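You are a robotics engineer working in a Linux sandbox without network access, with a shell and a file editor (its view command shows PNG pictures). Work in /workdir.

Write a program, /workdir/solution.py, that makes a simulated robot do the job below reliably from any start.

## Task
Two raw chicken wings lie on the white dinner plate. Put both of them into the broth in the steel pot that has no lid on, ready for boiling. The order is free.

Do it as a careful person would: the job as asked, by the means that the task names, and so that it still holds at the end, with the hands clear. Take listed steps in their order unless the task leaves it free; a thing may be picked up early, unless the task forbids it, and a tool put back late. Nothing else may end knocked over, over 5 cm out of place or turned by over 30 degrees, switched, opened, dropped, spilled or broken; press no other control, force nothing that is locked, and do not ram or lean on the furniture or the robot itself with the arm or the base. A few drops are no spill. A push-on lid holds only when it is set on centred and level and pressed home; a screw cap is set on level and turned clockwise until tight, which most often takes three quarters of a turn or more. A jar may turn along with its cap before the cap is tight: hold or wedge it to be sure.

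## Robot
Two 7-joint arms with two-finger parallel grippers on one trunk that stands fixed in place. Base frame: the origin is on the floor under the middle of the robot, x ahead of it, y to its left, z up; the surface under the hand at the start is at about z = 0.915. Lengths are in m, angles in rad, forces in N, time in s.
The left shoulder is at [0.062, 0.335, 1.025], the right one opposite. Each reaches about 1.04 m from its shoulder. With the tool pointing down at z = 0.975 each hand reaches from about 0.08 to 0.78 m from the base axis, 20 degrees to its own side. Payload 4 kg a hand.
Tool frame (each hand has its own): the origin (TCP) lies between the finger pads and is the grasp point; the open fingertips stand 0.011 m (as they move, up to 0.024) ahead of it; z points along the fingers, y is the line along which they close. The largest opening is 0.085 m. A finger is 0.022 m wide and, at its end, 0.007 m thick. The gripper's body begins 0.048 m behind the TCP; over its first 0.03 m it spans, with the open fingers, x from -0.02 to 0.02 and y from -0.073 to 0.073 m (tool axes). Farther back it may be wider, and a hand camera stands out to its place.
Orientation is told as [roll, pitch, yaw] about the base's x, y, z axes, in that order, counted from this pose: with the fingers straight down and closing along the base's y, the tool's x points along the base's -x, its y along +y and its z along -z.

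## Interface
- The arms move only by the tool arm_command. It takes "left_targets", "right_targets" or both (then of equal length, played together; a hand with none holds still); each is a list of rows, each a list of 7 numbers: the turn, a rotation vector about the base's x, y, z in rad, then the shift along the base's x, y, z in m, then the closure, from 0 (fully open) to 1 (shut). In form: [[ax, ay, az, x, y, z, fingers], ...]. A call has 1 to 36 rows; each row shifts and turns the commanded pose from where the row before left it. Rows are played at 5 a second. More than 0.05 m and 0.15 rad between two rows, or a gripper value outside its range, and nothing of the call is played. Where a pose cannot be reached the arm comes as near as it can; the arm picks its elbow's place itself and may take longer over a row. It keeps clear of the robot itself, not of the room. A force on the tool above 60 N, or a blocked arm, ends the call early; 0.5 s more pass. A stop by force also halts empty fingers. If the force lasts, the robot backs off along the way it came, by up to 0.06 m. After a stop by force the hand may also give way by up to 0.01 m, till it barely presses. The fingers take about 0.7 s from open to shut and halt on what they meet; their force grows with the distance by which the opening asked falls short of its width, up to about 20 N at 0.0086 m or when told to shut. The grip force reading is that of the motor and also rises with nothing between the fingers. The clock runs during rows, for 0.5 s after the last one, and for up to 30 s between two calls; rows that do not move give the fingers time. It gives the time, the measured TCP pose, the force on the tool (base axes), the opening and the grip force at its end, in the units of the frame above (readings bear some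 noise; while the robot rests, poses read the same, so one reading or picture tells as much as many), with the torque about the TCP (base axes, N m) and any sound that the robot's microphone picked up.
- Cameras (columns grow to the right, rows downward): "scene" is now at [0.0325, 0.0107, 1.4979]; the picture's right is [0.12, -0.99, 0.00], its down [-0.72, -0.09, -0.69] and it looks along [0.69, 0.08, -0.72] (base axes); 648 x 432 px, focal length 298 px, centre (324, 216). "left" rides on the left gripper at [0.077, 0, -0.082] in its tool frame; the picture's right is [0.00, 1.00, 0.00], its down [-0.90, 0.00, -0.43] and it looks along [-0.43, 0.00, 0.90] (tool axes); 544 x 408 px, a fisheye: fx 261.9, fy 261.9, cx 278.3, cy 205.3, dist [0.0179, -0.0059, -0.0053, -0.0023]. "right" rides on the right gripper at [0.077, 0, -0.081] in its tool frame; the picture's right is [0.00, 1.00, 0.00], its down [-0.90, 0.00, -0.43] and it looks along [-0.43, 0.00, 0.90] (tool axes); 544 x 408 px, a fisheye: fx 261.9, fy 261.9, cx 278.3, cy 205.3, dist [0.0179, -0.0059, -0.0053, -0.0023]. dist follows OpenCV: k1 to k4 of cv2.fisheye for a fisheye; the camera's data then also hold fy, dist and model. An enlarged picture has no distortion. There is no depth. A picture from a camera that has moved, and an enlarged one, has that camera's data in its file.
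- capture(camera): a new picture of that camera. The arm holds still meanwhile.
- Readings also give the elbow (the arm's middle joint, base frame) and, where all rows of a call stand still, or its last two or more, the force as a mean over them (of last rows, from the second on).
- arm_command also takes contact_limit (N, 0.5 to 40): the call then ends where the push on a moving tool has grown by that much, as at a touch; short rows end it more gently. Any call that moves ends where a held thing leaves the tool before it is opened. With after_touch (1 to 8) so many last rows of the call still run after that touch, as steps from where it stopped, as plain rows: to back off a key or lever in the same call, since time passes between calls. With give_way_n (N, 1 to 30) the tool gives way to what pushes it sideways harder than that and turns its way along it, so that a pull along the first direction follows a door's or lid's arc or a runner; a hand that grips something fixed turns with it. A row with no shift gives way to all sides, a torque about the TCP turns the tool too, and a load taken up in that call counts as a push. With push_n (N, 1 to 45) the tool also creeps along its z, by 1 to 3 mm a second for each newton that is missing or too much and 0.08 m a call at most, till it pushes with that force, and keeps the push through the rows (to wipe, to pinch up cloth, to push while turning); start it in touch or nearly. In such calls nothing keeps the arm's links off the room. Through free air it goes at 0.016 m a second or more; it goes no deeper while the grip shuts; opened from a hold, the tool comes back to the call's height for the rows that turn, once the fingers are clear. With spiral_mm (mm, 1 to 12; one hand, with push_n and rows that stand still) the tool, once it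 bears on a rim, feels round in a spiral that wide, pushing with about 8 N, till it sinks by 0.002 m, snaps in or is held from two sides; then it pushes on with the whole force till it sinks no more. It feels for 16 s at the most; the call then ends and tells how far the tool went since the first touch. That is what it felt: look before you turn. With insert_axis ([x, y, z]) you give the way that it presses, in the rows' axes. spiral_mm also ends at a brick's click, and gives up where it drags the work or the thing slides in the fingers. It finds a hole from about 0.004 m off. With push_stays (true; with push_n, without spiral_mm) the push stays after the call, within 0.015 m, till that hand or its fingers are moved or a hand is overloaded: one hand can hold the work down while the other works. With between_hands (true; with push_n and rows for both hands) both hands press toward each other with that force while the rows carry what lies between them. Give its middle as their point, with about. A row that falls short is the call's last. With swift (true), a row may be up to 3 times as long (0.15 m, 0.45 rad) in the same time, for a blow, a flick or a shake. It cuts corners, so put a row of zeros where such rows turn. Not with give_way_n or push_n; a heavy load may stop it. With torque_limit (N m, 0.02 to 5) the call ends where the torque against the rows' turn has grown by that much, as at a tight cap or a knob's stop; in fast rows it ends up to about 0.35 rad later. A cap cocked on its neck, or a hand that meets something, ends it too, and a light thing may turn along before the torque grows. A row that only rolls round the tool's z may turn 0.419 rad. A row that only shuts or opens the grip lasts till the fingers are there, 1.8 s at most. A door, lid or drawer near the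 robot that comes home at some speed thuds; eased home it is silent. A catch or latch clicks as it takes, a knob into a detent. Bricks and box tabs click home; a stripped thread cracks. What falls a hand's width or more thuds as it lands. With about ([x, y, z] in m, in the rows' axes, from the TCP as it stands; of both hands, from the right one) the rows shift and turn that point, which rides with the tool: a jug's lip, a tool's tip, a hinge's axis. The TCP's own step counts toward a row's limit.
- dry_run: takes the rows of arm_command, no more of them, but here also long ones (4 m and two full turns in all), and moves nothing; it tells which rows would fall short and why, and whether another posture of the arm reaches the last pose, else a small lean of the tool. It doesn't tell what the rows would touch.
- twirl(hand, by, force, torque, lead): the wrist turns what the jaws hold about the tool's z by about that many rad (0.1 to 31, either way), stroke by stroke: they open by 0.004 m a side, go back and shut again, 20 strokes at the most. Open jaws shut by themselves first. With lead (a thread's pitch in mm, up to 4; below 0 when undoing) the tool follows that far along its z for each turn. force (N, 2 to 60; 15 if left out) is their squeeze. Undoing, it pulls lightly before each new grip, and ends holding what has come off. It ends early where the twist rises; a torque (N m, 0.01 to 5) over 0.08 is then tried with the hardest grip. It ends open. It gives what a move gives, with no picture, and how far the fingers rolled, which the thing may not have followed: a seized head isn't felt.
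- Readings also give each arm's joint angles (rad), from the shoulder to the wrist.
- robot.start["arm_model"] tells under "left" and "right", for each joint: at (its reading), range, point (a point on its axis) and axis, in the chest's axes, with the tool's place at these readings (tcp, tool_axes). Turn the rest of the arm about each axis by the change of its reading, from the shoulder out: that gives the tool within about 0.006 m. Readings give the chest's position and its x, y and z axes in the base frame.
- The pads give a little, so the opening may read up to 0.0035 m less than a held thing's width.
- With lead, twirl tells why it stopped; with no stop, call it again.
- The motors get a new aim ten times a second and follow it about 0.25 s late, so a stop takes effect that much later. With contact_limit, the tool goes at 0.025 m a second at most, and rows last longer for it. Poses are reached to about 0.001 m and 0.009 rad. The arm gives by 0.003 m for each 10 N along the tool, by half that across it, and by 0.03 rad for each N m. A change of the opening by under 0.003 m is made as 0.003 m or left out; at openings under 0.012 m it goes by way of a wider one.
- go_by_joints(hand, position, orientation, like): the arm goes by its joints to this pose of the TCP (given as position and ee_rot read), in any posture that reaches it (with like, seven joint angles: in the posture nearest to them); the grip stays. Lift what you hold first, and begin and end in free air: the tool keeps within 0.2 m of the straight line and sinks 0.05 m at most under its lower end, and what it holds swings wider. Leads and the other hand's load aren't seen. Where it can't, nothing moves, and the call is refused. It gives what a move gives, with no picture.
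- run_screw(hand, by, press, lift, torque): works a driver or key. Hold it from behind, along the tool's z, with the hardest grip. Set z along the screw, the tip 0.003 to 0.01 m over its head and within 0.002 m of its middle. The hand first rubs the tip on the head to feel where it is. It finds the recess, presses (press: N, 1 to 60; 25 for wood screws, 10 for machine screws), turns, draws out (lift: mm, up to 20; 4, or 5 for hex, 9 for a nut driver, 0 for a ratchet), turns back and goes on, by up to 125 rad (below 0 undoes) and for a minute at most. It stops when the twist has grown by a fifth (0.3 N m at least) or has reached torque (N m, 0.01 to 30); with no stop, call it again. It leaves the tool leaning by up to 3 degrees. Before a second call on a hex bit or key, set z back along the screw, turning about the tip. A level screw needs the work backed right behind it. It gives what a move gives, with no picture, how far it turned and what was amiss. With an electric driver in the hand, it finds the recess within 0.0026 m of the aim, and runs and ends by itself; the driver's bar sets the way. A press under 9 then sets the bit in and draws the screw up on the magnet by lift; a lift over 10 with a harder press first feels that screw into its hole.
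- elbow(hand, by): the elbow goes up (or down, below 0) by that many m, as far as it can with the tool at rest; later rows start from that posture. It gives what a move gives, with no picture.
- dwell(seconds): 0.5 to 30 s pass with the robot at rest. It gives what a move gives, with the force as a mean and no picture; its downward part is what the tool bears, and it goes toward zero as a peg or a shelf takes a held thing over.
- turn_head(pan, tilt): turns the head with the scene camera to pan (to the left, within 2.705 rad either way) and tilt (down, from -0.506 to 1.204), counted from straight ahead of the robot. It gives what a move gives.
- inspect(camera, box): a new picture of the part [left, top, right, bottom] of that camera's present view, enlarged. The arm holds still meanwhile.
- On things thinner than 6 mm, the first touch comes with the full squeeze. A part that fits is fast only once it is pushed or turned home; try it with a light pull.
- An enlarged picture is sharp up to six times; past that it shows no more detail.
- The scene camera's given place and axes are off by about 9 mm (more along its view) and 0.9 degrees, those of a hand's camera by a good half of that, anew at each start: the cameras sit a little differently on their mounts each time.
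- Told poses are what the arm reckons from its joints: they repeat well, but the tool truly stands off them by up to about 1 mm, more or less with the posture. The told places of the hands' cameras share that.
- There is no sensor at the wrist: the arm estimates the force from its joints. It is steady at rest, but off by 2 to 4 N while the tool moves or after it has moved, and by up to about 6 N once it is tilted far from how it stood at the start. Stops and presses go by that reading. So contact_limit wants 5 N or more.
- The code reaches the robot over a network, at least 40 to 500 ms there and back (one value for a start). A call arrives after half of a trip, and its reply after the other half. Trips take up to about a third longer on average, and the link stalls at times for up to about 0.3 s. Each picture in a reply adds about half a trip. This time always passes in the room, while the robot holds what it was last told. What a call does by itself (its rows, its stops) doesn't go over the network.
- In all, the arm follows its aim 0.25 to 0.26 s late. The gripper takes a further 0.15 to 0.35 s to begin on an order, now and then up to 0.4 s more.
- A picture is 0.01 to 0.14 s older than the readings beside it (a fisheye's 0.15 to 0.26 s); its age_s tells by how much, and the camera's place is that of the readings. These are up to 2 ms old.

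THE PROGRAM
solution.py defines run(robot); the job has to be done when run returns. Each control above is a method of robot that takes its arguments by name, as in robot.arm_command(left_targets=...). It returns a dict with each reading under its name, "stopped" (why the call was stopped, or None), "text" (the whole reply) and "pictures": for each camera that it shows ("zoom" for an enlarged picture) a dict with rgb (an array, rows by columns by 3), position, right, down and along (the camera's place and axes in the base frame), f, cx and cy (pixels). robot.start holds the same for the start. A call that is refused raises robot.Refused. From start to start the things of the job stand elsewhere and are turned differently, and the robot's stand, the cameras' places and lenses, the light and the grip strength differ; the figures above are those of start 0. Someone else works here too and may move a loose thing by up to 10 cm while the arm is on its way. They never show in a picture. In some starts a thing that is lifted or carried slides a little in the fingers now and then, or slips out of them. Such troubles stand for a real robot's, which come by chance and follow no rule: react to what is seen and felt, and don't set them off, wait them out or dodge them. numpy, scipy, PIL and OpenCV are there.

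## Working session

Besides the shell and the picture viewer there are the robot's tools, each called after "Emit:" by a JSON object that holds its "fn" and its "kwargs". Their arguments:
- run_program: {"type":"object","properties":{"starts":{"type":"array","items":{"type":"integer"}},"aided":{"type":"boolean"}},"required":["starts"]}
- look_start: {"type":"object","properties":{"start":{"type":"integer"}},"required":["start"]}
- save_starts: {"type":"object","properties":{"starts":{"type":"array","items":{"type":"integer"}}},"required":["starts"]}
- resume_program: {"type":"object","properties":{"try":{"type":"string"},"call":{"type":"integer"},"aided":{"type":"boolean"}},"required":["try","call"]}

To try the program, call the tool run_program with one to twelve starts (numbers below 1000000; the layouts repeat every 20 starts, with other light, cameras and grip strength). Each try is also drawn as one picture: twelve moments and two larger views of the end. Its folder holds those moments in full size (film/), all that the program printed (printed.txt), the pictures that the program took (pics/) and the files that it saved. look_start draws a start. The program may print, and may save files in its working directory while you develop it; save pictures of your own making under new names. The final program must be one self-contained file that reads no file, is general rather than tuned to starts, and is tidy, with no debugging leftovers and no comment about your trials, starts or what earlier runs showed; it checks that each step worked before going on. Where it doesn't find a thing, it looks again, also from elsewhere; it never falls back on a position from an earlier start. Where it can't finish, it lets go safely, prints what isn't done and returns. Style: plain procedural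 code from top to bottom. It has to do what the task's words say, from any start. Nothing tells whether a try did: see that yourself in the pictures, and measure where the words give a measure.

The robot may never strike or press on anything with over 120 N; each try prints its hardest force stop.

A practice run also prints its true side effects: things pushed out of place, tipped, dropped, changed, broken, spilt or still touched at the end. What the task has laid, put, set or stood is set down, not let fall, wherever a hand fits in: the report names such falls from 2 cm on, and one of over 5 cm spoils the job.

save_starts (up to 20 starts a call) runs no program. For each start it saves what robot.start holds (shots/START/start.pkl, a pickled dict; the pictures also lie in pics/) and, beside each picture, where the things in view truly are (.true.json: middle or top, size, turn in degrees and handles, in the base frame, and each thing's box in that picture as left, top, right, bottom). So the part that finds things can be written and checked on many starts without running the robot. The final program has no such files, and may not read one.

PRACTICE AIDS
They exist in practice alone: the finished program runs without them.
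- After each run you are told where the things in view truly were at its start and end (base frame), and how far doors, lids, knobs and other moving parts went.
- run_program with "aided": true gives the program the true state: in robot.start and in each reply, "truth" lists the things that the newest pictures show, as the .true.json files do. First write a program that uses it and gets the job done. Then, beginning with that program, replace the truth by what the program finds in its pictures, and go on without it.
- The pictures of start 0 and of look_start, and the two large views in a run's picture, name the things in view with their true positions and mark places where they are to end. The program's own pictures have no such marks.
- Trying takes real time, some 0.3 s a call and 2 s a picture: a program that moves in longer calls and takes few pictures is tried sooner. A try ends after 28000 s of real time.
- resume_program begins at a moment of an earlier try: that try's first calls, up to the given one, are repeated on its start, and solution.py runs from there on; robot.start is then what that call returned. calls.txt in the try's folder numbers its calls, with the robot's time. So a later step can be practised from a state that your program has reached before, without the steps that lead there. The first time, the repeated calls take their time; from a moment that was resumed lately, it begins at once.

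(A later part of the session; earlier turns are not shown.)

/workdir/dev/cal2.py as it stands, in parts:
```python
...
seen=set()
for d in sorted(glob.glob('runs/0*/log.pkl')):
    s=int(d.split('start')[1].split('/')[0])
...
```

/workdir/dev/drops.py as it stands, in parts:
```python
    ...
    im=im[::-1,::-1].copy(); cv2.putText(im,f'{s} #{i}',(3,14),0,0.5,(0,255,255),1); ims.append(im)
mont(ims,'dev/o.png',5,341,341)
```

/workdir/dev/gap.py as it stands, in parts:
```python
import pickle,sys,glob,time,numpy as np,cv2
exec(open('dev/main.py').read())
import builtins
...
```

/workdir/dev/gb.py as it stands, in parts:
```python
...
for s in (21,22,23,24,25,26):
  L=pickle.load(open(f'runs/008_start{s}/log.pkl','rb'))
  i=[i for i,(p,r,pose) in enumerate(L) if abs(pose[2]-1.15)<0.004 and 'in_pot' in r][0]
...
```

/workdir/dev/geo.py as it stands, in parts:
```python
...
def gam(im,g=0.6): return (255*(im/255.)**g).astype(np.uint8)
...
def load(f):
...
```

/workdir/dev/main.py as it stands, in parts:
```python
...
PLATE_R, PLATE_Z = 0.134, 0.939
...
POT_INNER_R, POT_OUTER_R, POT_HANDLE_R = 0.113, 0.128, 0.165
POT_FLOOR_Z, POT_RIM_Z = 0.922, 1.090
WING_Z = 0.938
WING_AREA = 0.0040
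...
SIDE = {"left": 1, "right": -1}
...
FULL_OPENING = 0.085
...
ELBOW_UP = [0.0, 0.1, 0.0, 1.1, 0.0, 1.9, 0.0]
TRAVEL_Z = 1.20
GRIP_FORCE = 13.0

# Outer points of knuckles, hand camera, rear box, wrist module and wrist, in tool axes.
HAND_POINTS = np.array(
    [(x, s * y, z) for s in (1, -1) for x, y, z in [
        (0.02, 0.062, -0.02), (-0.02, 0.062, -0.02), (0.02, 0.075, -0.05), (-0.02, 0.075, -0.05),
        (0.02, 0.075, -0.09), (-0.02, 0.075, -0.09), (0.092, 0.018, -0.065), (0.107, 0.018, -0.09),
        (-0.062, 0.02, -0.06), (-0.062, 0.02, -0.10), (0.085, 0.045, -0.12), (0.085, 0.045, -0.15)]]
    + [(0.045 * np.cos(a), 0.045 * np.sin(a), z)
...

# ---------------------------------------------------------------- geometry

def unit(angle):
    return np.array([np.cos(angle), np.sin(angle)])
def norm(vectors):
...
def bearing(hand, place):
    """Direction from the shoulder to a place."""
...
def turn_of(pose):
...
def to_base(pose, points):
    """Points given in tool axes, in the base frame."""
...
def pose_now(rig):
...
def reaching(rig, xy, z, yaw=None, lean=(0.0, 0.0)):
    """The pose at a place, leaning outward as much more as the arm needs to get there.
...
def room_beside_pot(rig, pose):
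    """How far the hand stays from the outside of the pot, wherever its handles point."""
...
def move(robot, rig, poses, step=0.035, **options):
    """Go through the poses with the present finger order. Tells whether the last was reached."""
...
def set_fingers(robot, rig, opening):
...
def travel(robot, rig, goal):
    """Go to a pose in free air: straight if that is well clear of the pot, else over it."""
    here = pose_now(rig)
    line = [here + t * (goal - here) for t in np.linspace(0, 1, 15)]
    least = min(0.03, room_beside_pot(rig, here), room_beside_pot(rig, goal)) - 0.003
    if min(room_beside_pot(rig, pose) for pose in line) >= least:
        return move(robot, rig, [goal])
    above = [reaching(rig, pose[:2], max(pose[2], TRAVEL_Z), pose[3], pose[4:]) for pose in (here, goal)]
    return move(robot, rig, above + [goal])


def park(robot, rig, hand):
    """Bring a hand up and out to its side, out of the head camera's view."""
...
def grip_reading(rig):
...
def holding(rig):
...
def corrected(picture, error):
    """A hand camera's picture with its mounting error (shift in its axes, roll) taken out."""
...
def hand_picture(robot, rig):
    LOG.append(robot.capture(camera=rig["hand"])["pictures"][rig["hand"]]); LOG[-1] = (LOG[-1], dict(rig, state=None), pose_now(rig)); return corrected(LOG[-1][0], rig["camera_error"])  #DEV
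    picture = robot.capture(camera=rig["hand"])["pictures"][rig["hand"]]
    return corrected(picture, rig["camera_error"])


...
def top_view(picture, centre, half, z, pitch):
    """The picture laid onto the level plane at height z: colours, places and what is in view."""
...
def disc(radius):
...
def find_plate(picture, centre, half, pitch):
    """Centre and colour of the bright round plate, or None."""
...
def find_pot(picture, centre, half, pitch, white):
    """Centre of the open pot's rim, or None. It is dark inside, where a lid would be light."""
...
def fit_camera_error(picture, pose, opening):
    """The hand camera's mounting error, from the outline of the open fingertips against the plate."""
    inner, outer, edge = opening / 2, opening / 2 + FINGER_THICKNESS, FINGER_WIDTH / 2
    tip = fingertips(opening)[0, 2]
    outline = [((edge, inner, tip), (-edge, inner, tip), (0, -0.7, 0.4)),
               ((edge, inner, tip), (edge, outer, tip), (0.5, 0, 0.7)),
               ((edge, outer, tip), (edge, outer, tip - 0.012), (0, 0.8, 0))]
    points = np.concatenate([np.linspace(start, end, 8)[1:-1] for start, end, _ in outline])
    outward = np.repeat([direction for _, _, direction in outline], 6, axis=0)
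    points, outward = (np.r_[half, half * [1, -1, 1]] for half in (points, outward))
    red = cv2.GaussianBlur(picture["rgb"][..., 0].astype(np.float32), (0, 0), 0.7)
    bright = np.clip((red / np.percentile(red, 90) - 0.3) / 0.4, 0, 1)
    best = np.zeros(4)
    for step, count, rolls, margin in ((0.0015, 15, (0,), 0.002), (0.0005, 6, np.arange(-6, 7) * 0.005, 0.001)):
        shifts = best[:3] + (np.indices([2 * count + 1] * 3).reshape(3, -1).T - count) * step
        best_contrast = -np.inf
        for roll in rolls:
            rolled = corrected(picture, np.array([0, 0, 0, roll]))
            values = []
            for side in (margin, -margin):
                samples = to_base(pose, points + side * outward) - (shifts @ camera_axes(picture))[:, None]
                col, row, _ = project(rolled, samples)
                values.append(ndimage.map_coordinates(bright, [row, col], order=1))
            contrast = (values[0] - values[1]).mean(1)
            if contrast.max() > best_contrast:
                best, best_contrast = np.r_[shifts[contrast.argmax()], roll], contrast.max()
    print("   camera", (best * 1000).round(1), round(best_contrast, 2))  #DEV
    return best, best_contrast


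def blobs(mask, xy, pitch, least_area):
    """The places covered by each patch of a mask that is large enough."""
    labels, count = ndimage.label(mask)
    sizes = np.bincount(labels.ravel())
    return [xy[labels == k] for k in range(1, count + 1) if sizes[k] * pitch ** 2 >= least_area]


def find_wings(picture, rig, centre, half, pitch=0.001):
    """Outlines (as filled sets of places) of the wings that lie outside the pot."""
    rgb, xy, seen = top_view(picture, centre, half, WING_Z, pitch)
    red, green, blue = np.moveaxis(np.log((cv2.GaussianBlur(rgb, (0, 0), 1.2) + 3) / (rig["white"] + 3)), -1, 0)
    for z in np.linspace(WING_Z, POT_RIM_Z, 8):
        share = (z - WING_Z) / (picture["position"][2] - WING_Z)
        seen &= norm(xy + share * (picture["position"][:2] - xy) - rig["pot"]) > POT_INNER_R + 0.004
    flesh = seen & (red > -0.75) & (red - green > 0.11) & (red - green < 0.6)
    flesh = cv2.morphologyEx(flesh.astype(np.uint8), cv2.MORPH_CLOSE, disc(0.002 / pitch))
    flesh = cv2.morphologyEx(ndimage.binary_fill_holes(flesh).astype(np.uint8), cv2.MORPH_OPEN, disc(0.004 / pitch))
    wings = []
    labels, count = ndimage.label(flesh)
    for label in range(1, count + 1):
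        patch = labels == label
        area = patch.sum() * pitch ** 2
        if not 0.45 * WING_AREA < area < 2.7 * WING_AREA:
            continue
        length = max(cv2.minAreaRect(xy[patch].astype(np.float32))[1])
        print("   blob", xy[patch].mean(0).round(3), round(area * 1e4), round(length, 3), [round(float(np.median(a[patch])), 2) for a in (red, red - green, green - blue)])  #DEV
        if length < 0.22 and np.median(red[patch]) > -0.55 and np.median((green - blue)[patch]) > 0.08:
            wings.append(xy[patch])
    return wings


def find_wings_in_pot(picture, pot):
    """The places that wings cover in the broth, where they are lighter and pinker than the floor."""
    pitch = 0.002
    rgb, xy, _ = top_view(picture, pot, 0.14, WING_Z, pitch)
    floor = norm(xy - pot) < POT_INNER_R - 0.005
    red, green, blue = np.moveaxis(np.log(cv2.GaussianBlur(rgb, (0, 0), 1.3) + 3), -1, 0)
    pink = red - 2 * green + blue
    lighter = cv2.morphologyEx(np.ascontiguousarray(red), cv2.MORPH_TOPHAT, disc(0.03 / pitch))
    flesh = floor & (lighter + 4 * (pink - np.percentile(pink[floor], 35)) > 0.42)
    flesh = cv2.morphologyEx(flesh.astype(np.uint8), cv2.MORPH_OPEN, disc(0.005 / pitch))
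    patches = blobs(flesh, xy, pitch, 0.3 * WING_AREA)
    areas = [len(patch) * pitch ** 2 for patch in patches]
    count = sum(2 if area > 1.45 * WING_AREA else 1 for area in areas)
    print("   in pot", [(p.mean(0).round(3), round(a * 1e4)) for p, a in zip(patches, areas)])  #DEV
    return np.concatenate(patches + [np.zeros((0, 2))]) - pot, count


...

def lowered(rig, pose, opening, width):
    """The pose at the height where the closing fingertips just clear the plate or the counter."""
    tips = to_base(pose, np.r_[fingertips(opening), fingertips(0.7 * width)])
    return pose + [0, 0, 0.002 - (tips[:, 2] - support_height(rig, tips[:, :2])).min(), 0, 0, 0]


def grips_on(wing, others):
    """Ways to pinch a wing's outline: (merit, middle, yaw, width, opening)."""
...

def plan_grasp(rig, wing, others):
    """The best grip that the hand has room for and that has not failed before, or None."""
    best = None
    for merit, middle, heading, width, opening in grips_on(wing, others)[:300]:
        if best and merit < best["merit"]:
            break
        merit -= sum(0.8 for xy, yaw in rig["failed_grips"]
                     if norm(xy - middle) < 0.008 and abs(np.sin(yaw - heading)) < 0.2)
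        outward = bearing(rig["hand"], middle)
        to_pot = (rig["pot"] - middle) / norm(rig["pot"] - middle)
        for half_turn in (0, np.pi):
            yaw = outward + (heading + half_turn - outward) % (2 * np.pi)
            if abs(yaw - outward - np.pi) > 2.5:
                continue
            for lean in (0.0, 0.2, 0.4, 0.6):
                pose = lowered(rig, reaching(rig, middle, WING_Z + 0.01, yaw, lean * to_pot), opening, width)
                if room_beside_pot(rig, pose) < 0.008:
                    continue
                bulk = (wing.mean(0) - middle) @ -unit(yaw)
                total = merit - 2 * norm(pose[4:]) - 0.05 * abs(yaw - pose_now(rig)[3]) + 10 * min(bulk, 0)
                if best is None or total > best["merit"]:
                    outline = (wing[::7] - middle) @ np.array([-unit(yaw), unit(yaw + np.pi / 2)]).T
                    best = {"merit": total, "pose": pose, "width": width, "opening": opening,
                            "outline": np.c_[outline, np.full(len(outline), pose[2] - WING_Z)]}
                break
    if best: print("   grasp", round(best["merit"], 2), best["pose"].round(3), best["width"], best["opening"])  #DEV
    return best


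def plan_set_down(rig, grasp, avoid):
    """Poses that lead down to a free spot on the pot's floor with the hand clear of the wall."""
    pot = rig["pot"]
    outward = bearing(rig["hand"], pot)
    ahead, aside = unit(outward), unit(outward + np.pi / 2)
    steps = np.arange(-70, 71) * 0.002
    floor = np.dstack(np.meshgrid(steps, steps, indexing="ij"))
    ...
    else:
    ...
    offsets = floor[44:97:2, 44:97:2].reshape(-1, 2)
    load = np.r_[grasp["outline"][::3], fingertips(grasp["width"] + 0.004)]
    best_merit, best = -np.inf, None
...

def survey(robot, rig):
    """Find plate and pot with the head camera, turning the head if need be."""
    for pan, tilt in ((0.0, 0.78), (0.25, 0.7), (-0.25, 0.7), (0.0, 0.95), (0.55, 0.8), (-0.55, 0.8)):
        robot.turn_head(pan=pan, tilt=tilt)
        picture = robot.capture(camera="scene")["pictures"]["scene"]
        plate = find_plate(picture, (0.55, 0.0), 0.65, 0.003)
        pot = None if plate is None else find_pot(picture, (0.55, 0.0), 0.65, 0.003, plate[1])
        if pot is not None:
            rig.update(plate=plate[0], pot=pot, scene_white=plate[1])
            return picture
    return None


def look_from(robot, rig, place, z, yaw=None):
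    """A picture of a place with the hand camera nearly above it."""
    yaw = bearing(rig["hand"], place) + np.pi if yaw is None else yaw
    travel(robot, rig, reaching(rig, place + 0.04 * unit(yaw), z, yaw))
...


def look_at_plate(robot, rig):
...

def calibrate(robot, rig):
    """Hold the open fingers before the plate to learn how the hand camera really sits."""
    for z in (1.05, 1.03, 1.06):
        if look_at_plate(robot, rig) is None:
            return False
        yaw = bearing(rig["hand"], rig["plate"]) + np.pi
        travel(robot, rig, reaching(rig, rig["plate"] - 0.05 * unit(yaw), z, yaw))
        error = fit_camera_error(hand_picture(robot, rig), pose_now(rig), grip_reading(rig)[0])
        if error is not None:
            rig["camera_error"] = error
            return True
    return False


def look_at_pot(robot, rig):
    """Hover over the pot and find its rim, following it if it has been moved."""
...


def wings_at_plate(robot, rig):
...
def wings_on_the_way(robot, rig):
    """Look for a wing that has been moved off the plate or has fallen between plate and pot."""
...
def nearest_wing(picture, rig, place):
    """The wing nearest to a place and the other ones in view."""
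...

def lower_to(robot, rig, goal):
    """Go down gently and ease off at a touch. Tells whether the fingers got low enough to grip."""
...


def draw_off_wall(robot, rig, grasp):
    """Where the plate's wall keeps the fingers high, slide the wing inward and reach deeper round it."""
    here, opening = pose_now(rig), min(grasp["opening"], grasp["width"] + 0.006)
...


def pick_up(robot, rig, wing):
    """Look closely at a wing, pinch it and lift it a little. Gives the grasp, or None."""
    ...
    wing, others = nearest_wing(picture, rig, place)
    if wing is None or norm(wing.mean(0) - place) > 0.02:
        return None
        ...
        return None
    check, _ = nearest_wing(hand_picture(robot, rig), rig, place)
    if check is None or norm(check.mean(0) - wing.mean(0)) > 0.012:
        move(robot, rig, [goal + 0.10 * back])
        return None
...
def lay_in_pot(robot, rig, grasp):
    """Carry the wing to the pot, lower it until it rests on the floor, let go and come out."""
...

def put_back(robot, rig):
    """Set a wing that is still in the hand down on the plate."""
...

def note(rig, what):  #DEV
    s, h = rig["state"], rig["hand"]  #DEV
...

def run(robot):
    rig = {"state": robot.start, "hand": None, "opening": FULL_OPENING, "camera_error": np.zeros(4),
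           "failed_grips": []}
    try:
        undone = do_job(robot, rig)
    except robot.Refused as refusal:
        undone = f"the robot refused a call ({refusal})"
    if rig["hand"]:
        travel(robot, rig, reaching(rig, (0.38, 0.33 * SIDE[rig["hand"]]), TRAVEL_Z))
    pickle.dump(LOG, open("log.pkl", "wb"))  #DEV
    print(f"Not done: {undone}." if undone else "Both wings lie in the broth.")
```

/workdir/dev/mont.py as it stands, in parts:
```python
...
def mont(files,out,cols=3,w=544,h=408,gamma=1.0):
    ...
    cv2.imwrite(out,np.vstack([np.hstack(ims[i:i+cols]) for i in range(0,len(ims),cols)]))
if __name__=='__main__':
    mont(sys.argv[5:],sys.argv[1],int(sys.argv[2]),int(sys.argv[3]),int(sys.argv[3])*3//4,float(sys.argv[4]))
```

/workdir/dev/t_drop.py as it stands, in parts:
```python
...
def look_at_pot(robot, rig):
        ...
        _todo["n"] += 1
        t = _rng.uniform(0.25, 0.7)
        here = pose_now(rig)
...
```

```bash
cd /workdir && python3 - <<'E'
s=open('dev/main.py').read()
def rep(a,b):
    global s
    assert s.count(a)==1,(s.count(a),a)
    s=s.replace(a,b)
def between(a,b,new):
    global s
    i=s.index(a); j=s.index(b,i); s=s[:i]+new+s[j:]

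rep('''    least = min(0.03, room_beside_pot(rig, here), room_beside_pot(rig, goal)) - 0.003
''','''    least = np.clip(min(room_beside_pot(rig, here), room_beside_pot(rig, goal)) - 0.003, 0, 0.03)
''')
rep('''    """The hand camera's mounting error, from the outline of the open fingertips against the plate."""''',
    '''    """The hand camera's mounting error, from the outline of the dark fingertips against the plate,
    and how well that outline fits (1 at best)."""''')
between('def blobs(','def find_wings(','''def patches(mask, pitch, least_area):
    """The connected parts of a mask that are large enough."""
    labels, count = ndimage.label(mask)
    sizes = np.bincount(labels.ravel())
    return [labels == k for k in range(1, count + 1) if sizes[k] * pitch ** 2 >= least_area]


''')
between('def find_wings(','def find_wings_in_pot(','''def find_wings(picture, rig, centre, half):
    """The places that each wing outside the pot covers. Against the plate's white, skin is redder
    than the counter and yellower than the pink pad in the meat tray."""
    pitch = 0.001
    rgb, xy, seen = top_view(picture, centre, half, WING_Z, pitch)
    red, green, blue = np.moveaxis(np.log((cv2.GaussianBlur(rgb, (0, 0), 1.2) + 3) / (rig["white"] + 3)), -1, 0)
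    redness, yellowness = red - green, cv2.GaussianBlur(green - blue, (0, 0), 3)
    for z in np.linspace(WING_Z, POT_RIM_Z, 8):
        share = (z - WING_Z) / (picture["position"][2] - WING_Z)
        seen &= norm(xy + share * (picture["position"][:2] - xy) - rig["pot"]) > POT_INNER_R + 0.004
    skin = seen & (red > -1.0) & (redness > np.where(red > -0.6, 0.11, 0.19)) & (redness < 0.6)
    skin &= (yellowness > 0.05) | (norm(xy - rig["plate"]) < PLATE_R)
    skin = cv2.morphologyEx(skin.astype(np.uint8), cv2.MORPH_CLOSE, disc(0.002 / pitch))
    skin = cv2.morphologyEx(ndimage.binary_fill_holes(skin).astype(np.uint8), cv2.MORPH_OPEN, disc(0.004 / pitch))
    wings = []
    for patch in patches(skin, pitch, 0.45 * WING_AREA):
        length = max(cv2.minAreaRect(xy[patch].astype(np.float32))[1])
        print("   blob", xy[patch].mean(0).round(3), round(patch.sum() / 100), round(length, 3), [round(float(np.median(a[patch])), 2) for a in (red, redness, yellowness)])  #DEV
        if (patch.sum() * pitch ** 2 < 2.7 * WING_AREA and length < 0.24 and np.median(red[patch]) > -0.7
                and np.median(redness[patch]) > 0.155 and 0.08 < np.median(yellowness[patch]) < 0.32):
            wings.append(xy[patch])
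    return wings


''')
between('    patches = blobs(flesh','\n\n# ------','''    wings = [xy[patch] - pot for patch in patches(flesh, pitch, 0.3 * WING_AREA)]
    count = sum(2 if len(wing) * pitch ** 2 > 1.45 * WING_AREA else 1 for wing in wings)
    print("   in pot", [((p.mean(0) + pot).round(3), round(len(p) * 0.04)) for p in wings])  #DEV
    return np.concatenate(wings + [np.zeros((0, 2))]), count
''')
between('def plan_grasp(','def plan_set_down(','''def plan_grasp(rig, wing, others):
    """The best grip that the hand has room for and that has not failed before, or None.
    Near the pot the hand leans away from it."""
    leans = [(0.0, 0.0), (0.2, 0.0)] + [(size, aside) for size in (0.4, 0.6, 0.8) for aside in (0.0, 0.8, -0.8)]
    best = None
    for merit, middle, heading, width, opening in grips_on(wing, others):
        if best and merit < best["merit"]:
            break
        merit -= sum(0.8 for xy, yaw in rig["failed_grips"]
                     if norm(xy - middle) < 0.012 and abs(np.sin(yaw - heading)) < 0.3)
        outward = bearing(rig["hand"], middle)
        to_pot = np.arctan2(*(rig["pot"] - middle)[::-1])
        for half_turn in (0, np.pi):
            yaw = outward + (heading + half_turn - outward) % (2 * np.pi)
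            if abs(yaw - outward - np.pi) > 2.5:
                continue
            toward_camera = (wing.mean(0) - middle) @ -unit(yaw)
            upright = merit - 0.05 * abs(yaw - pose_now(rig)[3]) + 10 * min(toward_camera, 0)
            for size, aside in leans:
                if best and upright - 2 * size < best["merit"]:
                    break
                pose = reaching(rig, middle, WING_Z + 0.01, yaw, size * unit(to_pot + aside))
                pose = lowered(rig, pose, opening, width)
                if room_beside_pot(rig, pose) > 0.005 and to_base(pose, HAND_POINTS)[:, 2].min() > PLATE_Z + 0.004:
                    outline = (wing[::21] - middle) @ np.array([-unit(yaw), unit(yaw + np.pi / 2)]).T
                    outline = outline[norm(outline) < 0.075]
                    best = {"merit": upright - 2 * size, "pose": pose, "width": width, "opening": opening,
                            "outline": np.c_[outline, np.full(len(outline), 0.008)]}
    if best: print("   grasp", round(best["merit"], 2), best["pose"].round(3), best["width"], best["opening"])  #DEV
    return best


''')
rep('grasp["outline"][::3]','grasp["outline"]')
rep(', scene_white=plate[1])',')')
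between('def survey(','def look_from(','''def survey(robot, rig):
    """Find plate and pot with the head camera, turning the head if need be. Tells whether it did."""
    for hand in SIDE:
        park(robot, rig, hand)
    for pan, tilt in ((0.0, 0.78), (0.25, 0.7), (-0.25, 0.7), (0.0, 0.95), (0.55, 0.8), (-0.55, 0.8)):
        robot.turn_head(pan=pan, tilt=tilt)
        picture = robot.capture(camera="scene")["pictures"]["scene"]
        plate = find_plate(picture, (0.55, 0.0), 0.65, 0.003)
        pot = None if plate is None else find_pot(picture, (0.55, 0.0), 0.65, 0.003, plate[1])
        if pot is not None:
            rig.update(plate=plate[0], pot=pot)
            return True
    return False


''')
between('def calibrate(','def look_at_pot(','''def calibrate(robot, rig):
    """Hold the open fingers before the plate to learn how the hand camera really sits."""
    for z, turn in ((1.05, 0.0), (1.03, 0.6), (1.04, -0.6)):
        if look_at_plate(robot, rig) is None:
            continue
        yaw = bearing(rig["hand"], rig["plate"]) + np.pi + turn
        travel(robot, rig, reaching(rig, rig["plate"] - 0.05 * unit(yaw), z, yaw))
        error, fit = fit_camera_error(hand_picture(robot, rig), pose_now(rig), grip_reading(rig)[0])
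        if fit > 0.55:
            rig["camera_error"] = error
            return


''')
rep('''def lower_to(''','''def still_there(wing, later, spot):
    """Whether the part of a wing round a spot is covered by its outline in a later picture."""
    part = wing[norm(wing - spot) < 0.025][::10]
    return later is not None and np.mean(norm(part[:, None] - later[::5]).min(1) < 0.004) > 0.75


def lower_to(''')
rep('norm(wing.mean(0) - place) > 0.02:','norm(wing.mean(0) - place) > 0.035:')
rep('''    check, _ = nearest_wing(hand_picture(robot, rig), rig, place)
    if check is None or norm(check.mean(0) - wing.mean(0)) > 0.012:
''','''    if not still_there(wing, nearest_wing(hand_picture(robot, rig), rig, place)[0], goal[:2]):
''')
rep('''        draw_off_wall(robot, rig, grasp)
''','''        if in_well(rig, goal):
            draw_off_wall(robot, rig, grasp)
''')
rep('''def lowered(''','''def in_well(rig, place):
    """Whether a place is within the plate's flat rim."""
    return norm(place[:2] - rig["plate"]) < 0.10


def lowered(''')
between('def put_back(','def note(','''def put_on_plate(robot, rig, place):
    """Set the wing that is in the hand down on the plate."""
    if travel(robot, rig, reaching(rig, place, 1.04)) and holding(rig):
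        move(robot, rig, [reaching(rig, place, WING_Z + 0.008)], 0.005, contact_limit=6)
        set_fingers(robot, rig, grip_reading(rig)[0] + 0.025)
        move(robot, rig, [reaching(rig, place, 1.04)], 0.02)


def next_wing(rig, wings):
    """Wings in the plate's well go first, and of these the more spread one, which needs more room."""
    return max(wings, key=lambda wing: (in_well(rig, wing.mean(0)), min(cv2.minAreaRect(np.float32(wing))[1])))


def do_job(robot, rig):
    """Gives None when both wings lie in the broth, else what is left undone."""
    if not survey(robot, rig):
        return "the plate and the open pot were not found, no wing was moved"
    hand = rig["hand"] = "left" if rig["pot"][1] > -0.03 else "right"
    rig["state"] = robot.go_by_joints(hand=hand, position=[0.34, 0.36 * SIDE[hand], 1.22],
                                      orientation=[0, 0, np.pi], like=ELBOW_UP)
    calibrate(robot, rig)
    if rig["white"] is None:
        return "the hand camera did not find the plate, no wing was moved"
    count, pot_seen = 0, False
    for _ in range(MOST_ROUNDS):
        rig["opening"] = FULL_OPENING
        if not pot_seen:
            picture = look_at_pot(robot, rig)
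            if picture is None:
                survey(robot, rig)
                continue
            rig["in_pot"], count = find_wings_in_pot(picture, rig["pot"])
        wings = wings_at_plate(robot, rig)
        if count >= 2 and not any(norm(wing.mean(0) - rig["plate"]) < PLATE_R for wing in wings):
            return None
        wings = wings or wings_on_the_way(robot, rig)
        grasp = pick_up(robot, rig, next_wing(rig, wings)) if wings else None
        pot_seen = bool(wings)
        if grasp is None:
            continue
        # A grip taken beside the plate's rim or the pot is shallow: the wing is gripped anew on the plate.
        if in_well(rig, grasp["pose"]):
            lay_in_pot(robot, rig, grasp)
            pot_seen = False
        if holding(rig):
            put_on_plate(robot, rig, grasp["pose"][:2] if in_well(rig, grasp["pose"]) else rig["plate"])
    return f"only {count} of the two wings could be seen in the broth"


''')
between('def run(robot):','    pickle.dump','''def run(robot):
    rig = {"state": robot.start, "hand": None, "opening": FULL_OPENING, "camera_error": np.zeros(4),
           "white": None, "failed_grips": []}
    try:
        undone = do_job(robot, rig)
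    except robot.Refused as refusal:
        undone = f"the robot refused a call ({refusal})"
    try:
        if rig["hand"]:
            if holding(rig):
                put_on_plate(robot, rig, rig["plate"])
            travel(robot, rig, reaching(rig, (0.38, 0.33 * SIDE[rig["hand"]]), TRAVEL_Z))
    except robot.Refused as refusal:
        print(f"The hand could not be taken clear ({refusal}).")
''')
rep('GRIP_FORCE = 13.0\n','GRIP_FORCE = 13.0\nMOST_ROUNDS = 16\n')
open('dev/main.py','w').write(s)
E
cat > dev/allblobs.py <<'E'
import pickle,sys,glob,time,numpy as np,cv2
sys.path.insert(0,'dev')
from mont import mont
from geo import gam
from multiprocessing import Pool
exec(open('dev/main.py').read())
import builtins
P=builtins.print
print=lambda *a:None
def one(d):
    out=[]
    L=pickle.load(open(d,'rb'))
    for i,(p,rig,pose) in enumerate(L):
        if 'in_pot' not in rig or pose[0]>0.6: continue
        p=corrected(p,rig['camera_error'])
        c=rig['plate']+[0.1,0.03]
        W=find_wings(p,rig,c,0.33)
        for w in W:
            m=w.mean(0)
            rgb,xy,seen=top_view(p,m,0.08,WING_Z,0.001)
            im=gam(rgb[...,::-1].astype(np.uint8),0.7).copy()
            k=np.round((w-xy[0,0])*1000).astype(int); k=k[((k>=0)&(k<161)).all(1)]
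            mk=np.zeros(im.shape[:2],np.uint8); mk[tuple(k.T)]=1
            cv2.drawContours(im,cv2.findContours(mk,cv2.RETR_LIST,cv2.CHAIN_APPROX_NONE)[0],-1,(0,255,0),1)
            im=im[::-1,::-1].copy(); cv2.putText(im,f'{d[5:8]}_{d.split("start")[1][:2]} #{i} {len(w)//100}',(3,12),0,0.4,(0,255,255),1)
            out.append((norm(m-rig['plate']),len(w)/100,im))
    return out
if __name__=='__main__':
    with Pool(4) as pool: R=sum(pool.map(one,[d for d in sorted(glob.glob('runs/0*/log.pkl')) if d>'runs/008']),[])
    P(len(R),'on plate areas',np.percentile([a for r,a,_ in R if r<0.07 and a<60],[0,5,50,95,100]))
    off=[im for r,a,im in R if r>0.11]
    P(len(off))
    keep=[];
    for im in off:
        if not any(np.abs(im[20:].astype(int)-k[20:]).mean()<14 for k in keep): keep.append(im)
    mont(keep[:77],'dev/o.png',11,161,161)
E
nproc; python3 dev/allblobs.py; cat > dev/gap2.py <<'E'
import pickle,sys,glob,time,numpy as np,cv2
exec(open('dev/main.py').read())
L=pickle.load(open('runs/009_start25/log.pkl','rb'))
for i in (5,21,24,25):
    p,rig,pose=L[i]; p=corrected(p,rig['camera_error']); rig['state']={'left_position':pose[:3],'left_ee_rot':turn_of(pose).as_euler('xyz')}
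    w=find_wings(p,rig,np.array([0.42,-0.02]),0.2)[0]
    t=time.time(); plan_grasp(rig,w,[]); print(time.time()-t)
E
python3 dev/gap2.py
```

```text
2
361 on plate areas [34.37  39.51  44.42  46.546 47.98 ]
90
   blob [ 0.312 -0.074] 46 0.091 [-0.22, 0.24, 0.18]
   blob [ 0.412 -0.069] 44 0.111 [-0.28, 0.21, 0.14]
   grasp 9.23 [ 0.325 -0.053  0.947  1.658  0.     0.   ] 0.041 0.053
0.0955970287322998
   blob [ 0.498 -0.014] 31 0.108 [-0.32, 0.2, 0.14]
   grasp 9.61 [ 0.489 -0.008  0.968  2.531  0.373 -0.144] 0.039 0.055
0.15077972412109375
   blob [0.519 0.023] 41 0.103 [-0.3, 0.26, 0.21]
   grasp 4.91 [0.496 0.03  0.941 0.087 0.386 0.106] 0.073 0.084
3.234966993331909
   blob [0.516 0.02 ] 47 0.104 [-0.35, 0.26, 0.21]
   grasp 6.93 [ 0.499  0.04   0.962  2.443  0.669 -0.438] 0.066 0.082
1.1394739151000977
```

View /workdir/dev/o.png

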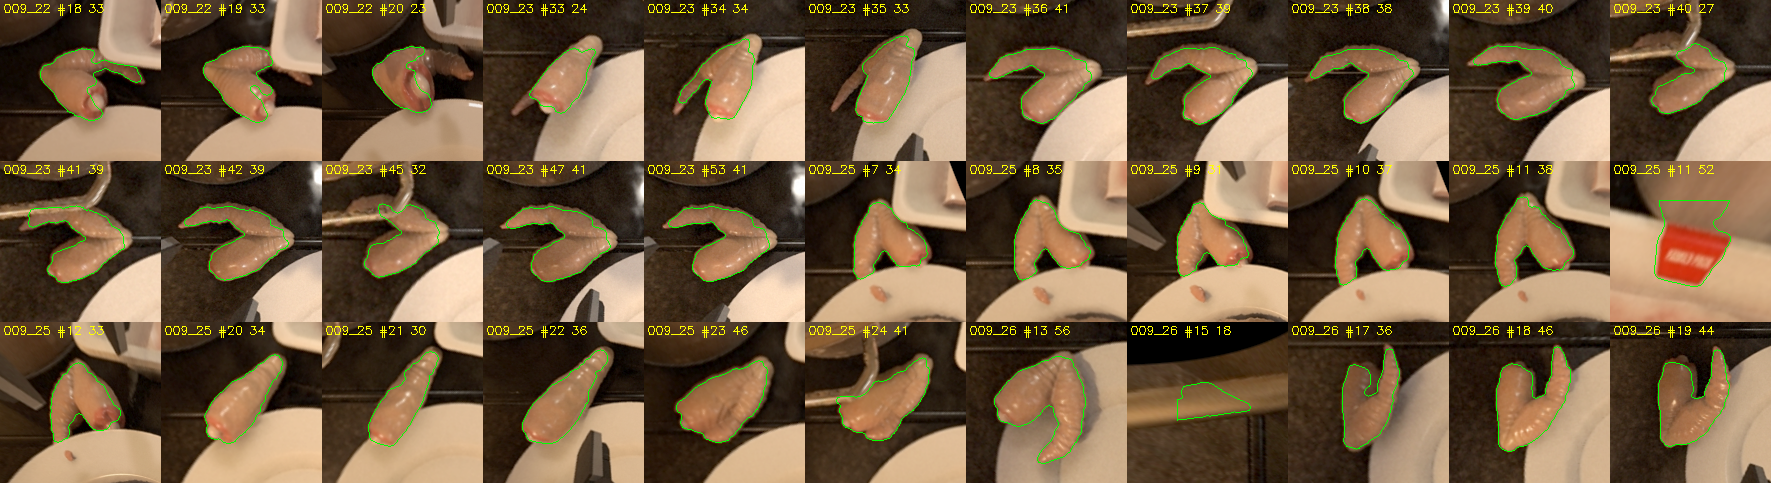

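```bash
cd /workdir && python3 - <<'E'
s=open('dev/main.py').read()
a='''        if (patch.sum() * pitch ** 2 < 2.7 * WING_AREA and length < 0.24 and np.median(red[patch]) > -0.7
                and np.median(redness[patch]) > 0.155 and 0.08 < np.median(yellowness[patch]) < 0.32):
            wings.append(xy[patch])
'''
b='''        sized = patch.sum() * pitch ** 2 < 2.7 * WING_AREA and length < 0.24
        coloured = (np.median(red[patch]) > -0.7 and 0.08 < np.median(yellowness[patch]) < 0.32
                    and np.median(redness[patch]) > 0.155 and np.percentile(redness[patch], 85) < 0.5)
        if sized and coloured:
            wings.append(xy[patch])
'''
assert a in s
open('dev/main.py','w').write(s.replace(a,b))
E
sed -i 's/uniform(0.25, 0.7)/uniform(0.3, 0.56)/' dev/t_drop.py; dev/build.sh dev/t_drop.py
```

```text
(no output)
```

Emit:
{"fn": "run_program", "kwargs": {"starts": [27,28,29,30,31,32]}}

```text
start 27: the program ran to its end; ended at 238 s after 112 calls; force stops 0; side effects: wing was dropped, not set down; chicken wing was let fall 23 cm into its place; picture: runs/011_start27/film.png
truly, at the start (base frame, m): chicken wing middle [0.414, -0.12, 0.938]; stock pot middle [0.68, 0.033, 1.003], turned -90.0 degrees; chicken wing middle [0.317, -0.122, 0.936]; dinner plate middle [0.36, -0.12, 0.927], turned -90.0 degrees; salt canister lid middle [0.789, 0.327, 1.06], turned -28.0 degrees; trivet middle [0.62, 0.64, 0.924], turned -90.0 degrees; red salt canister middle [0.789, 0.327, 0.989], turned -28.0 degrees
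truly, at the end (base frame, m): chicken wing middle [0.665, -0.005, 0.938]; stock pot middle [0.68, 0.033, 1.003], turned -90.0 degrees; chicken wing middle [0.541, 0.011, 0.938]; dinner plate middle [0.36, -0.12, 0.927], turned -90.0 degrees; foam meat tray middle [0.623, -0.281, 0.938], turned -97.0 degrees; soaked meat pad middle [0.622, -0.283, 0.922], its own corners [[0.566, -0.141, 0.921], [0.529, -0.397, 0.921], [0.669, -0.42, 0.928], [0.708, -0.168, 0.925]], 100% lying open; salt canister lid middle [0.789, 0.327, 1.06], turned -28.0 degrees
truly, parts that move: top pantry drawers pan drawer slides from 0 (shut) to 475 (open) mm: 0 at the start, 0 to 0 on the way, 0 at the end; left rear knob turns from 180 (shut) to 0 (open) degrees: 180 at the start, 180 to 180 on the way, 180 at the end; left front knob turns from 180 (shut) to 0 (open) degrees: 180 at the start, 180 to 180 on the way, 180 at the end; timer start button slides from 0 (shut) to 4 (open) mm: -0 at the start, -0 to -0 on the way, -0 at the end; middle pantry drawers pan drawer slides from 0 (shut) to 475 (open) mm: 0 at the start, 0 to 0 on the way, 0 at the end
TEST drop at 0.45 [ 0.474 -0.033  1.2  ]
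Not done: only 1 of the two wings could be seen in the broth.

start 28: the program ran to its end; ended at 423 s after 196 calls; force stops 0; side effects: none; picture: runs/011_start28/film.png
truly, at the start (base frame, m): chicken wing middle [0.414, -0.07, 0.938]; stock pot middle [0.68, 0.083, 1.003], turned -90.0 degrees; chicken wing middle [0.317, -0.072, 0.936]; dinner plate middle [0.36, -0.07, 0.927], turned -90.0 degrees; salt canister lid middle [0.789, 0.377, 1.06], turned -28.0 degrees; red salt canister middle [0.789, 0.377, 0.989], turned -28.0 degrees
truly, at the end (base frame, m): stock pot middle [0.68, 0.083, 1.003], turned -90.0 degrees; dinner plate middle [0.359, -0.068, 0.927], turned -92.0 degrees; foam meat tray middle [0.623, -0.231, 0.938], turned -97.0 degrees; salt canister lid middle [0.789, 0.377, 1.06], turned -28.0 degrees; soaked meat pad middle [0.622, -0.233, 0.922], its own corners [[0.566, -0.091, 0.921], [0.529, -0.347, 0.921], [0.669, -0.37, 0.928], [0.708, -0.118, 0.925]], 100% lying open
truly, parts that move: top pantry drawers pan drawer slides from 0 (shut) to 475 (open) mm: 0 at the start, 0 to 0 on the way, 0 at the end; left rear knob turns from 180 (shut) to 0 (open) degrees: 180 at the start, 180 to 180 on the way, 180 at the end; left front knob turns from 180 (shut) to 0 (open) degrees: 180 at the start, 180 to 180 on the way, 180 at the end; middle pantry drawers pan drawer slides from 0 (shut) to 475 (open) mm: 0 at the start, 0 to 0 on the way, 0 at the end; timer start button slides from 0 (shut) to 4 (open) mm: -0 at the start, -0 to -0 on the way, -0 at the end
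TEST drop at 0.52 [0.493 0.022 1.199]
TEST drop at 0.5 [0.502 0.014 1.199]
Both wings lie in the broth.

start 29: the program ran to its end; ended at 270 s after 144 calls; force stops 0; side effects: none; picture: runs/011_start29/film.png
truly, at the start (base frame, m): chicken wing middle [0.414, -0.02, 0.938]; stock pot middle [0.68, 0.133, 1.003], turned -90.0 degrees; chicken wing middle [0.317, -0.022, 0.936]; foam meat tray middle [0.623, -0.181, 0.938], turned -97.0 degrees; soaked meat pad middle [0.622, -0.183, 0.922], its own corners [[0.566, -0.041, 0.921], [0.529, -0.297, 0.921], [0.669, -0.32, 0.928], [0.708, -0.068, 0.925]], 100% lying open; dinner plate middle [0.36, -0.02, 0.927], turned -90.0 degrees; tongs middle [0.656, -0.545, 0.93], turned 0.0 degrees; salt canister lid middle [0.789, 0.427, 1.06], turned -28.0 degrees; top pantry drawers pan drawer middle [0.447, -0.08, 0.782], slid to 0.0 (shut 0.0, open 0.475)
truly, at the end (base frame, m): stock pot middle [0.68, 0.133, 1.003], turned -90.0 degrees; salt canister lid middle [0.789, 0.427, 1.06], turned -28.0 degrees; dinner plate middle [0.36, -0.02, 0.927], turned -90.0 degrees; tongs middle [0.656, -0.545, 0.93], turned 0.0 degrees
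truly, parts that move: top pantry drawers pan drawer slides from 0 (shut) to 475 (open) mm: 0 at the start, 0 to 0 on the way, 0 at the end; left rear knob turns from 180 (shut) to 0 (open) degrees: 180 at the start, 180 to 180 on the way, 180 at the end; left front knob turns from 180 (shut) to 0 (open) degrees: 180 at the start, 180 to 180 on the way, 180 at the end; middle pantry drawers pan drawer slides from 0 (shut) to 475 (open) mm: 0 at the start, 0 to 0 on the way, 0 at the end; timer start button slides from 0 (shut) to 4 (open) mm: -0 at the start, -0 to -0 on the way, -0 at the end
TEST drop at 0.56 [0.507 0.079 1.2  ]
TEST drop at 0.34 [0.468 0.022 1.201]
Both wings lie in the broth.

start 30: the program ran to its end; ended at 428 s after 267 calls; force stops 0; side effects: wing was dropped, not set down; chicken wing was let fall 25 cm into its place; picture: runs/011_start30/film.png
truly, at the start (base frame, m): chicken wing middle [0.414, -0.12, 0.938]; stock pot middle [0.68, 0.033, 1.003], turned -90.0 degrees; chicken wing middle [0.317, -0.122, 0.936]; dinner plate middle [0.36, -0.12, 0.927], turned -90.0 degrees; salt canister lid middle [0.789, 0.327, 1.06], turned -28.0 degrees; trivet middle [0.62, 0.64, 0.924], turned -90.0 degrees; red salt canister middle [0.789, 0.327, 0.989], turned -28.0 degrees
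truly, at the end (base frame, m): stock pot middle [0.68, 0.033, 1.003], turned -90.0 degrees; chicken wing middle [0.512, -0.045, 0.929]; dinner plate middle [0.357, -0.112, 0.927], turned -97.0 degrees; foam meat tray middle [0.623, -0.281, 0.938], turned -97.0 degrees; soaked meat pad middle [0.622, -0.283, 0.922], its own corners [[0.566, -0.141, 0.921], [0.529, -0.397, 0.921], [0.669, -0.42, 0.928], [0.708, -0.168, 0.925]], 100% lying open; salt canister lid middle [0.789, 0.327, 1.06], turned -28.0 degrees
truly, parts that move: top pantry drawers pan drawer slides from 0 (shut) to 475 (open) mm: 0 at the start, 0 to 0 on the way, 0 at the end; left rear knob turns from 180 (shut) to 0 (open) degrees: 180 at the start, 180 to 180 on the way, 180 at the end; left front knob turns from 180 (shut) to 0 (open) degrees: 180 at the start, 180 to 180 on the way, 180 at the end; middle pantry drawers pan drawer slides from 0 (shut) to 475 (open) mm: 0 at the start, 0 to 0 on the way, 0 at the end; timer start button slides from 0 (shut) to 4 (open) mm: -0 at the start, -0 to -0 on the way, -0 at the end
TEST drop at 0.5 [ 0.487 -0.03   1.2  ]
TEST drop at 0.5 [ 0.504 -0.034  1.2  ]
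Not done: only 1 of the two wings could be seen in the broth.

start 31: the program ran to its end; ended at 338 s after 189 calls; force stops 0; side effects: serving plate tipped; serving plate was pushed out of place; serving plate is still touched; picture: runs/011_start31/film.png
truly, at the start (base frame, m): chicken wing middle [0.414, -0.07, 0.938]; stock pot middle [0.68, 0.083, 1.003], turned -90.0 degrees; chicken wing middle [0.317, -0.072, 0.936]; dinner plate middle [0.36, -0.07, 0.927], turned -90.0 degrees; salt canister lid middle [0.789, 0.377, 1.06], turned -28.0 degrees; red salt canister middle [0.789, 0.377, 0.989], turned -28.0 degrees
truly, at the end (base frame, m): stock pot middle [0.68, 0.083, 1.003], turned -90.0 degrees; salt canister lid middle [0.789, 0.377, 1.06], turned -28.0 degrees; foam meat tray middle [0.623, -0.231, 0.938], turned -97.0 degrees; soaked meat pad middle [0.622, -0.233, 0.922], its own corners [[0.566, -0.091, 0.921], [0.529, -0.347, 0.921], [0.669, -0.37, 0.928], [0.708, -0.118, 0.925]], 100% lying open
truly, parts that move: top pantry drawers pan drawer slides from 0 (shut) to 475 (open) mm: 0 at the start, 0 to 0 on the way, 0 at the end; left rear knob turns from 180 (shut) to 0 (open) degrees: 180 at the start, 180 to 180 on the way, 180 at the end; left front knob turns from 180 (shut) to 0 (open) degrees: 180 at the start, 180 to 180 on the way, 180 at the end; timer start button slides from 0 (shut) to 4 (open) mm: -0 at the start, -0 to -0 on the way, -0 at the end; middle pantry drawers pan drawer slides from 0 (shut) to 475 (open) mm: 0 at the start, 0 to 0 on the way, 0 at the end
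TEST drop at 0.33 [ 0.432 -0.004  1.199]
TEST drop at 0.46 [0.512 0.022 1.199]
Both wings lie in the broth.

start 32: the program ran to its end; ended at 363 s after 191 calls; force stops 0; side effects: wing was dropped, not set down; chicken wing was let fall 26 cm into its place; picture: runs/011_start32/film.png
truly, at the start (base frame, m): chicken wing middle [0.414, -0.02, 0.938]; stock pot middle [0.68, 0.133, 1.003], turned -90.0 degrees; chicken wing middle [0.317, -0.022, 0.936]; foam meat tray middle [0.623, -0.181, 0.938], turned -97.0 degrees; soaked meat pad middle [0.622, -0.183, 0.922], its own corners [[0.566, -0.041, 0.921], [0.529, -0.297, 0.921], [0.669, -0.32, 0.928], [0.708, -0.068, 0.925]], 100% lying open; dinner plate middle [0.36, -0.02, 0.927], turned -90.0 degrees; tongs middle [0.656, -0.545, 0.93], turned 0.0 degrees; top pantry drawers pan drawer middle [0.447, -0.08, 0.782], slid to 0.0 (shut 0.0, open 0.475)
truly, at the end (base frame, m): chicken wing middle [0.677, 0.089, 0.938]; stock pot middle [0.68, 0.133, 1.003], turned -90.0 degrees; chicken wing middle [0.535, 0.075, 0.93]; salt canister lid middle [0.789, 0.427, 1.06], turned -28.0 degrees; dinner plate middle [0.374, -0.021, 0.927], turned -85.0 degrees; tongs middle [0.656, -0.545, 0.93], turned 0.0 degrees
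truly, parts that move: top pantry drawers pan drawer slides from 0 (shut) to 475 (open) mm: 0 at the start, 0 to 0 on the way, 0 at the end; left rear knob turns from 180 (shut) to 0 (open) degrees: 180 at the start, 180 to 180 on the way, 180 at the end; left front knob turns from 180 (shut) to 0 (open) degrees: 180 at the start, 180 to 180 on the way, 180 at the end; middle pantry drawers pan drawer slides from 0 (shut) to 475 (open) mm: 0 at the start, 0 to 0 on the way, 0 at the end
TEST drop at 0.49 [0.483 0.068 1.2  ]
TEST drop at 0.52 [0.509 0.066 1.2  ]
Not done: only 1 of the two wings could be seen in the broth.
```

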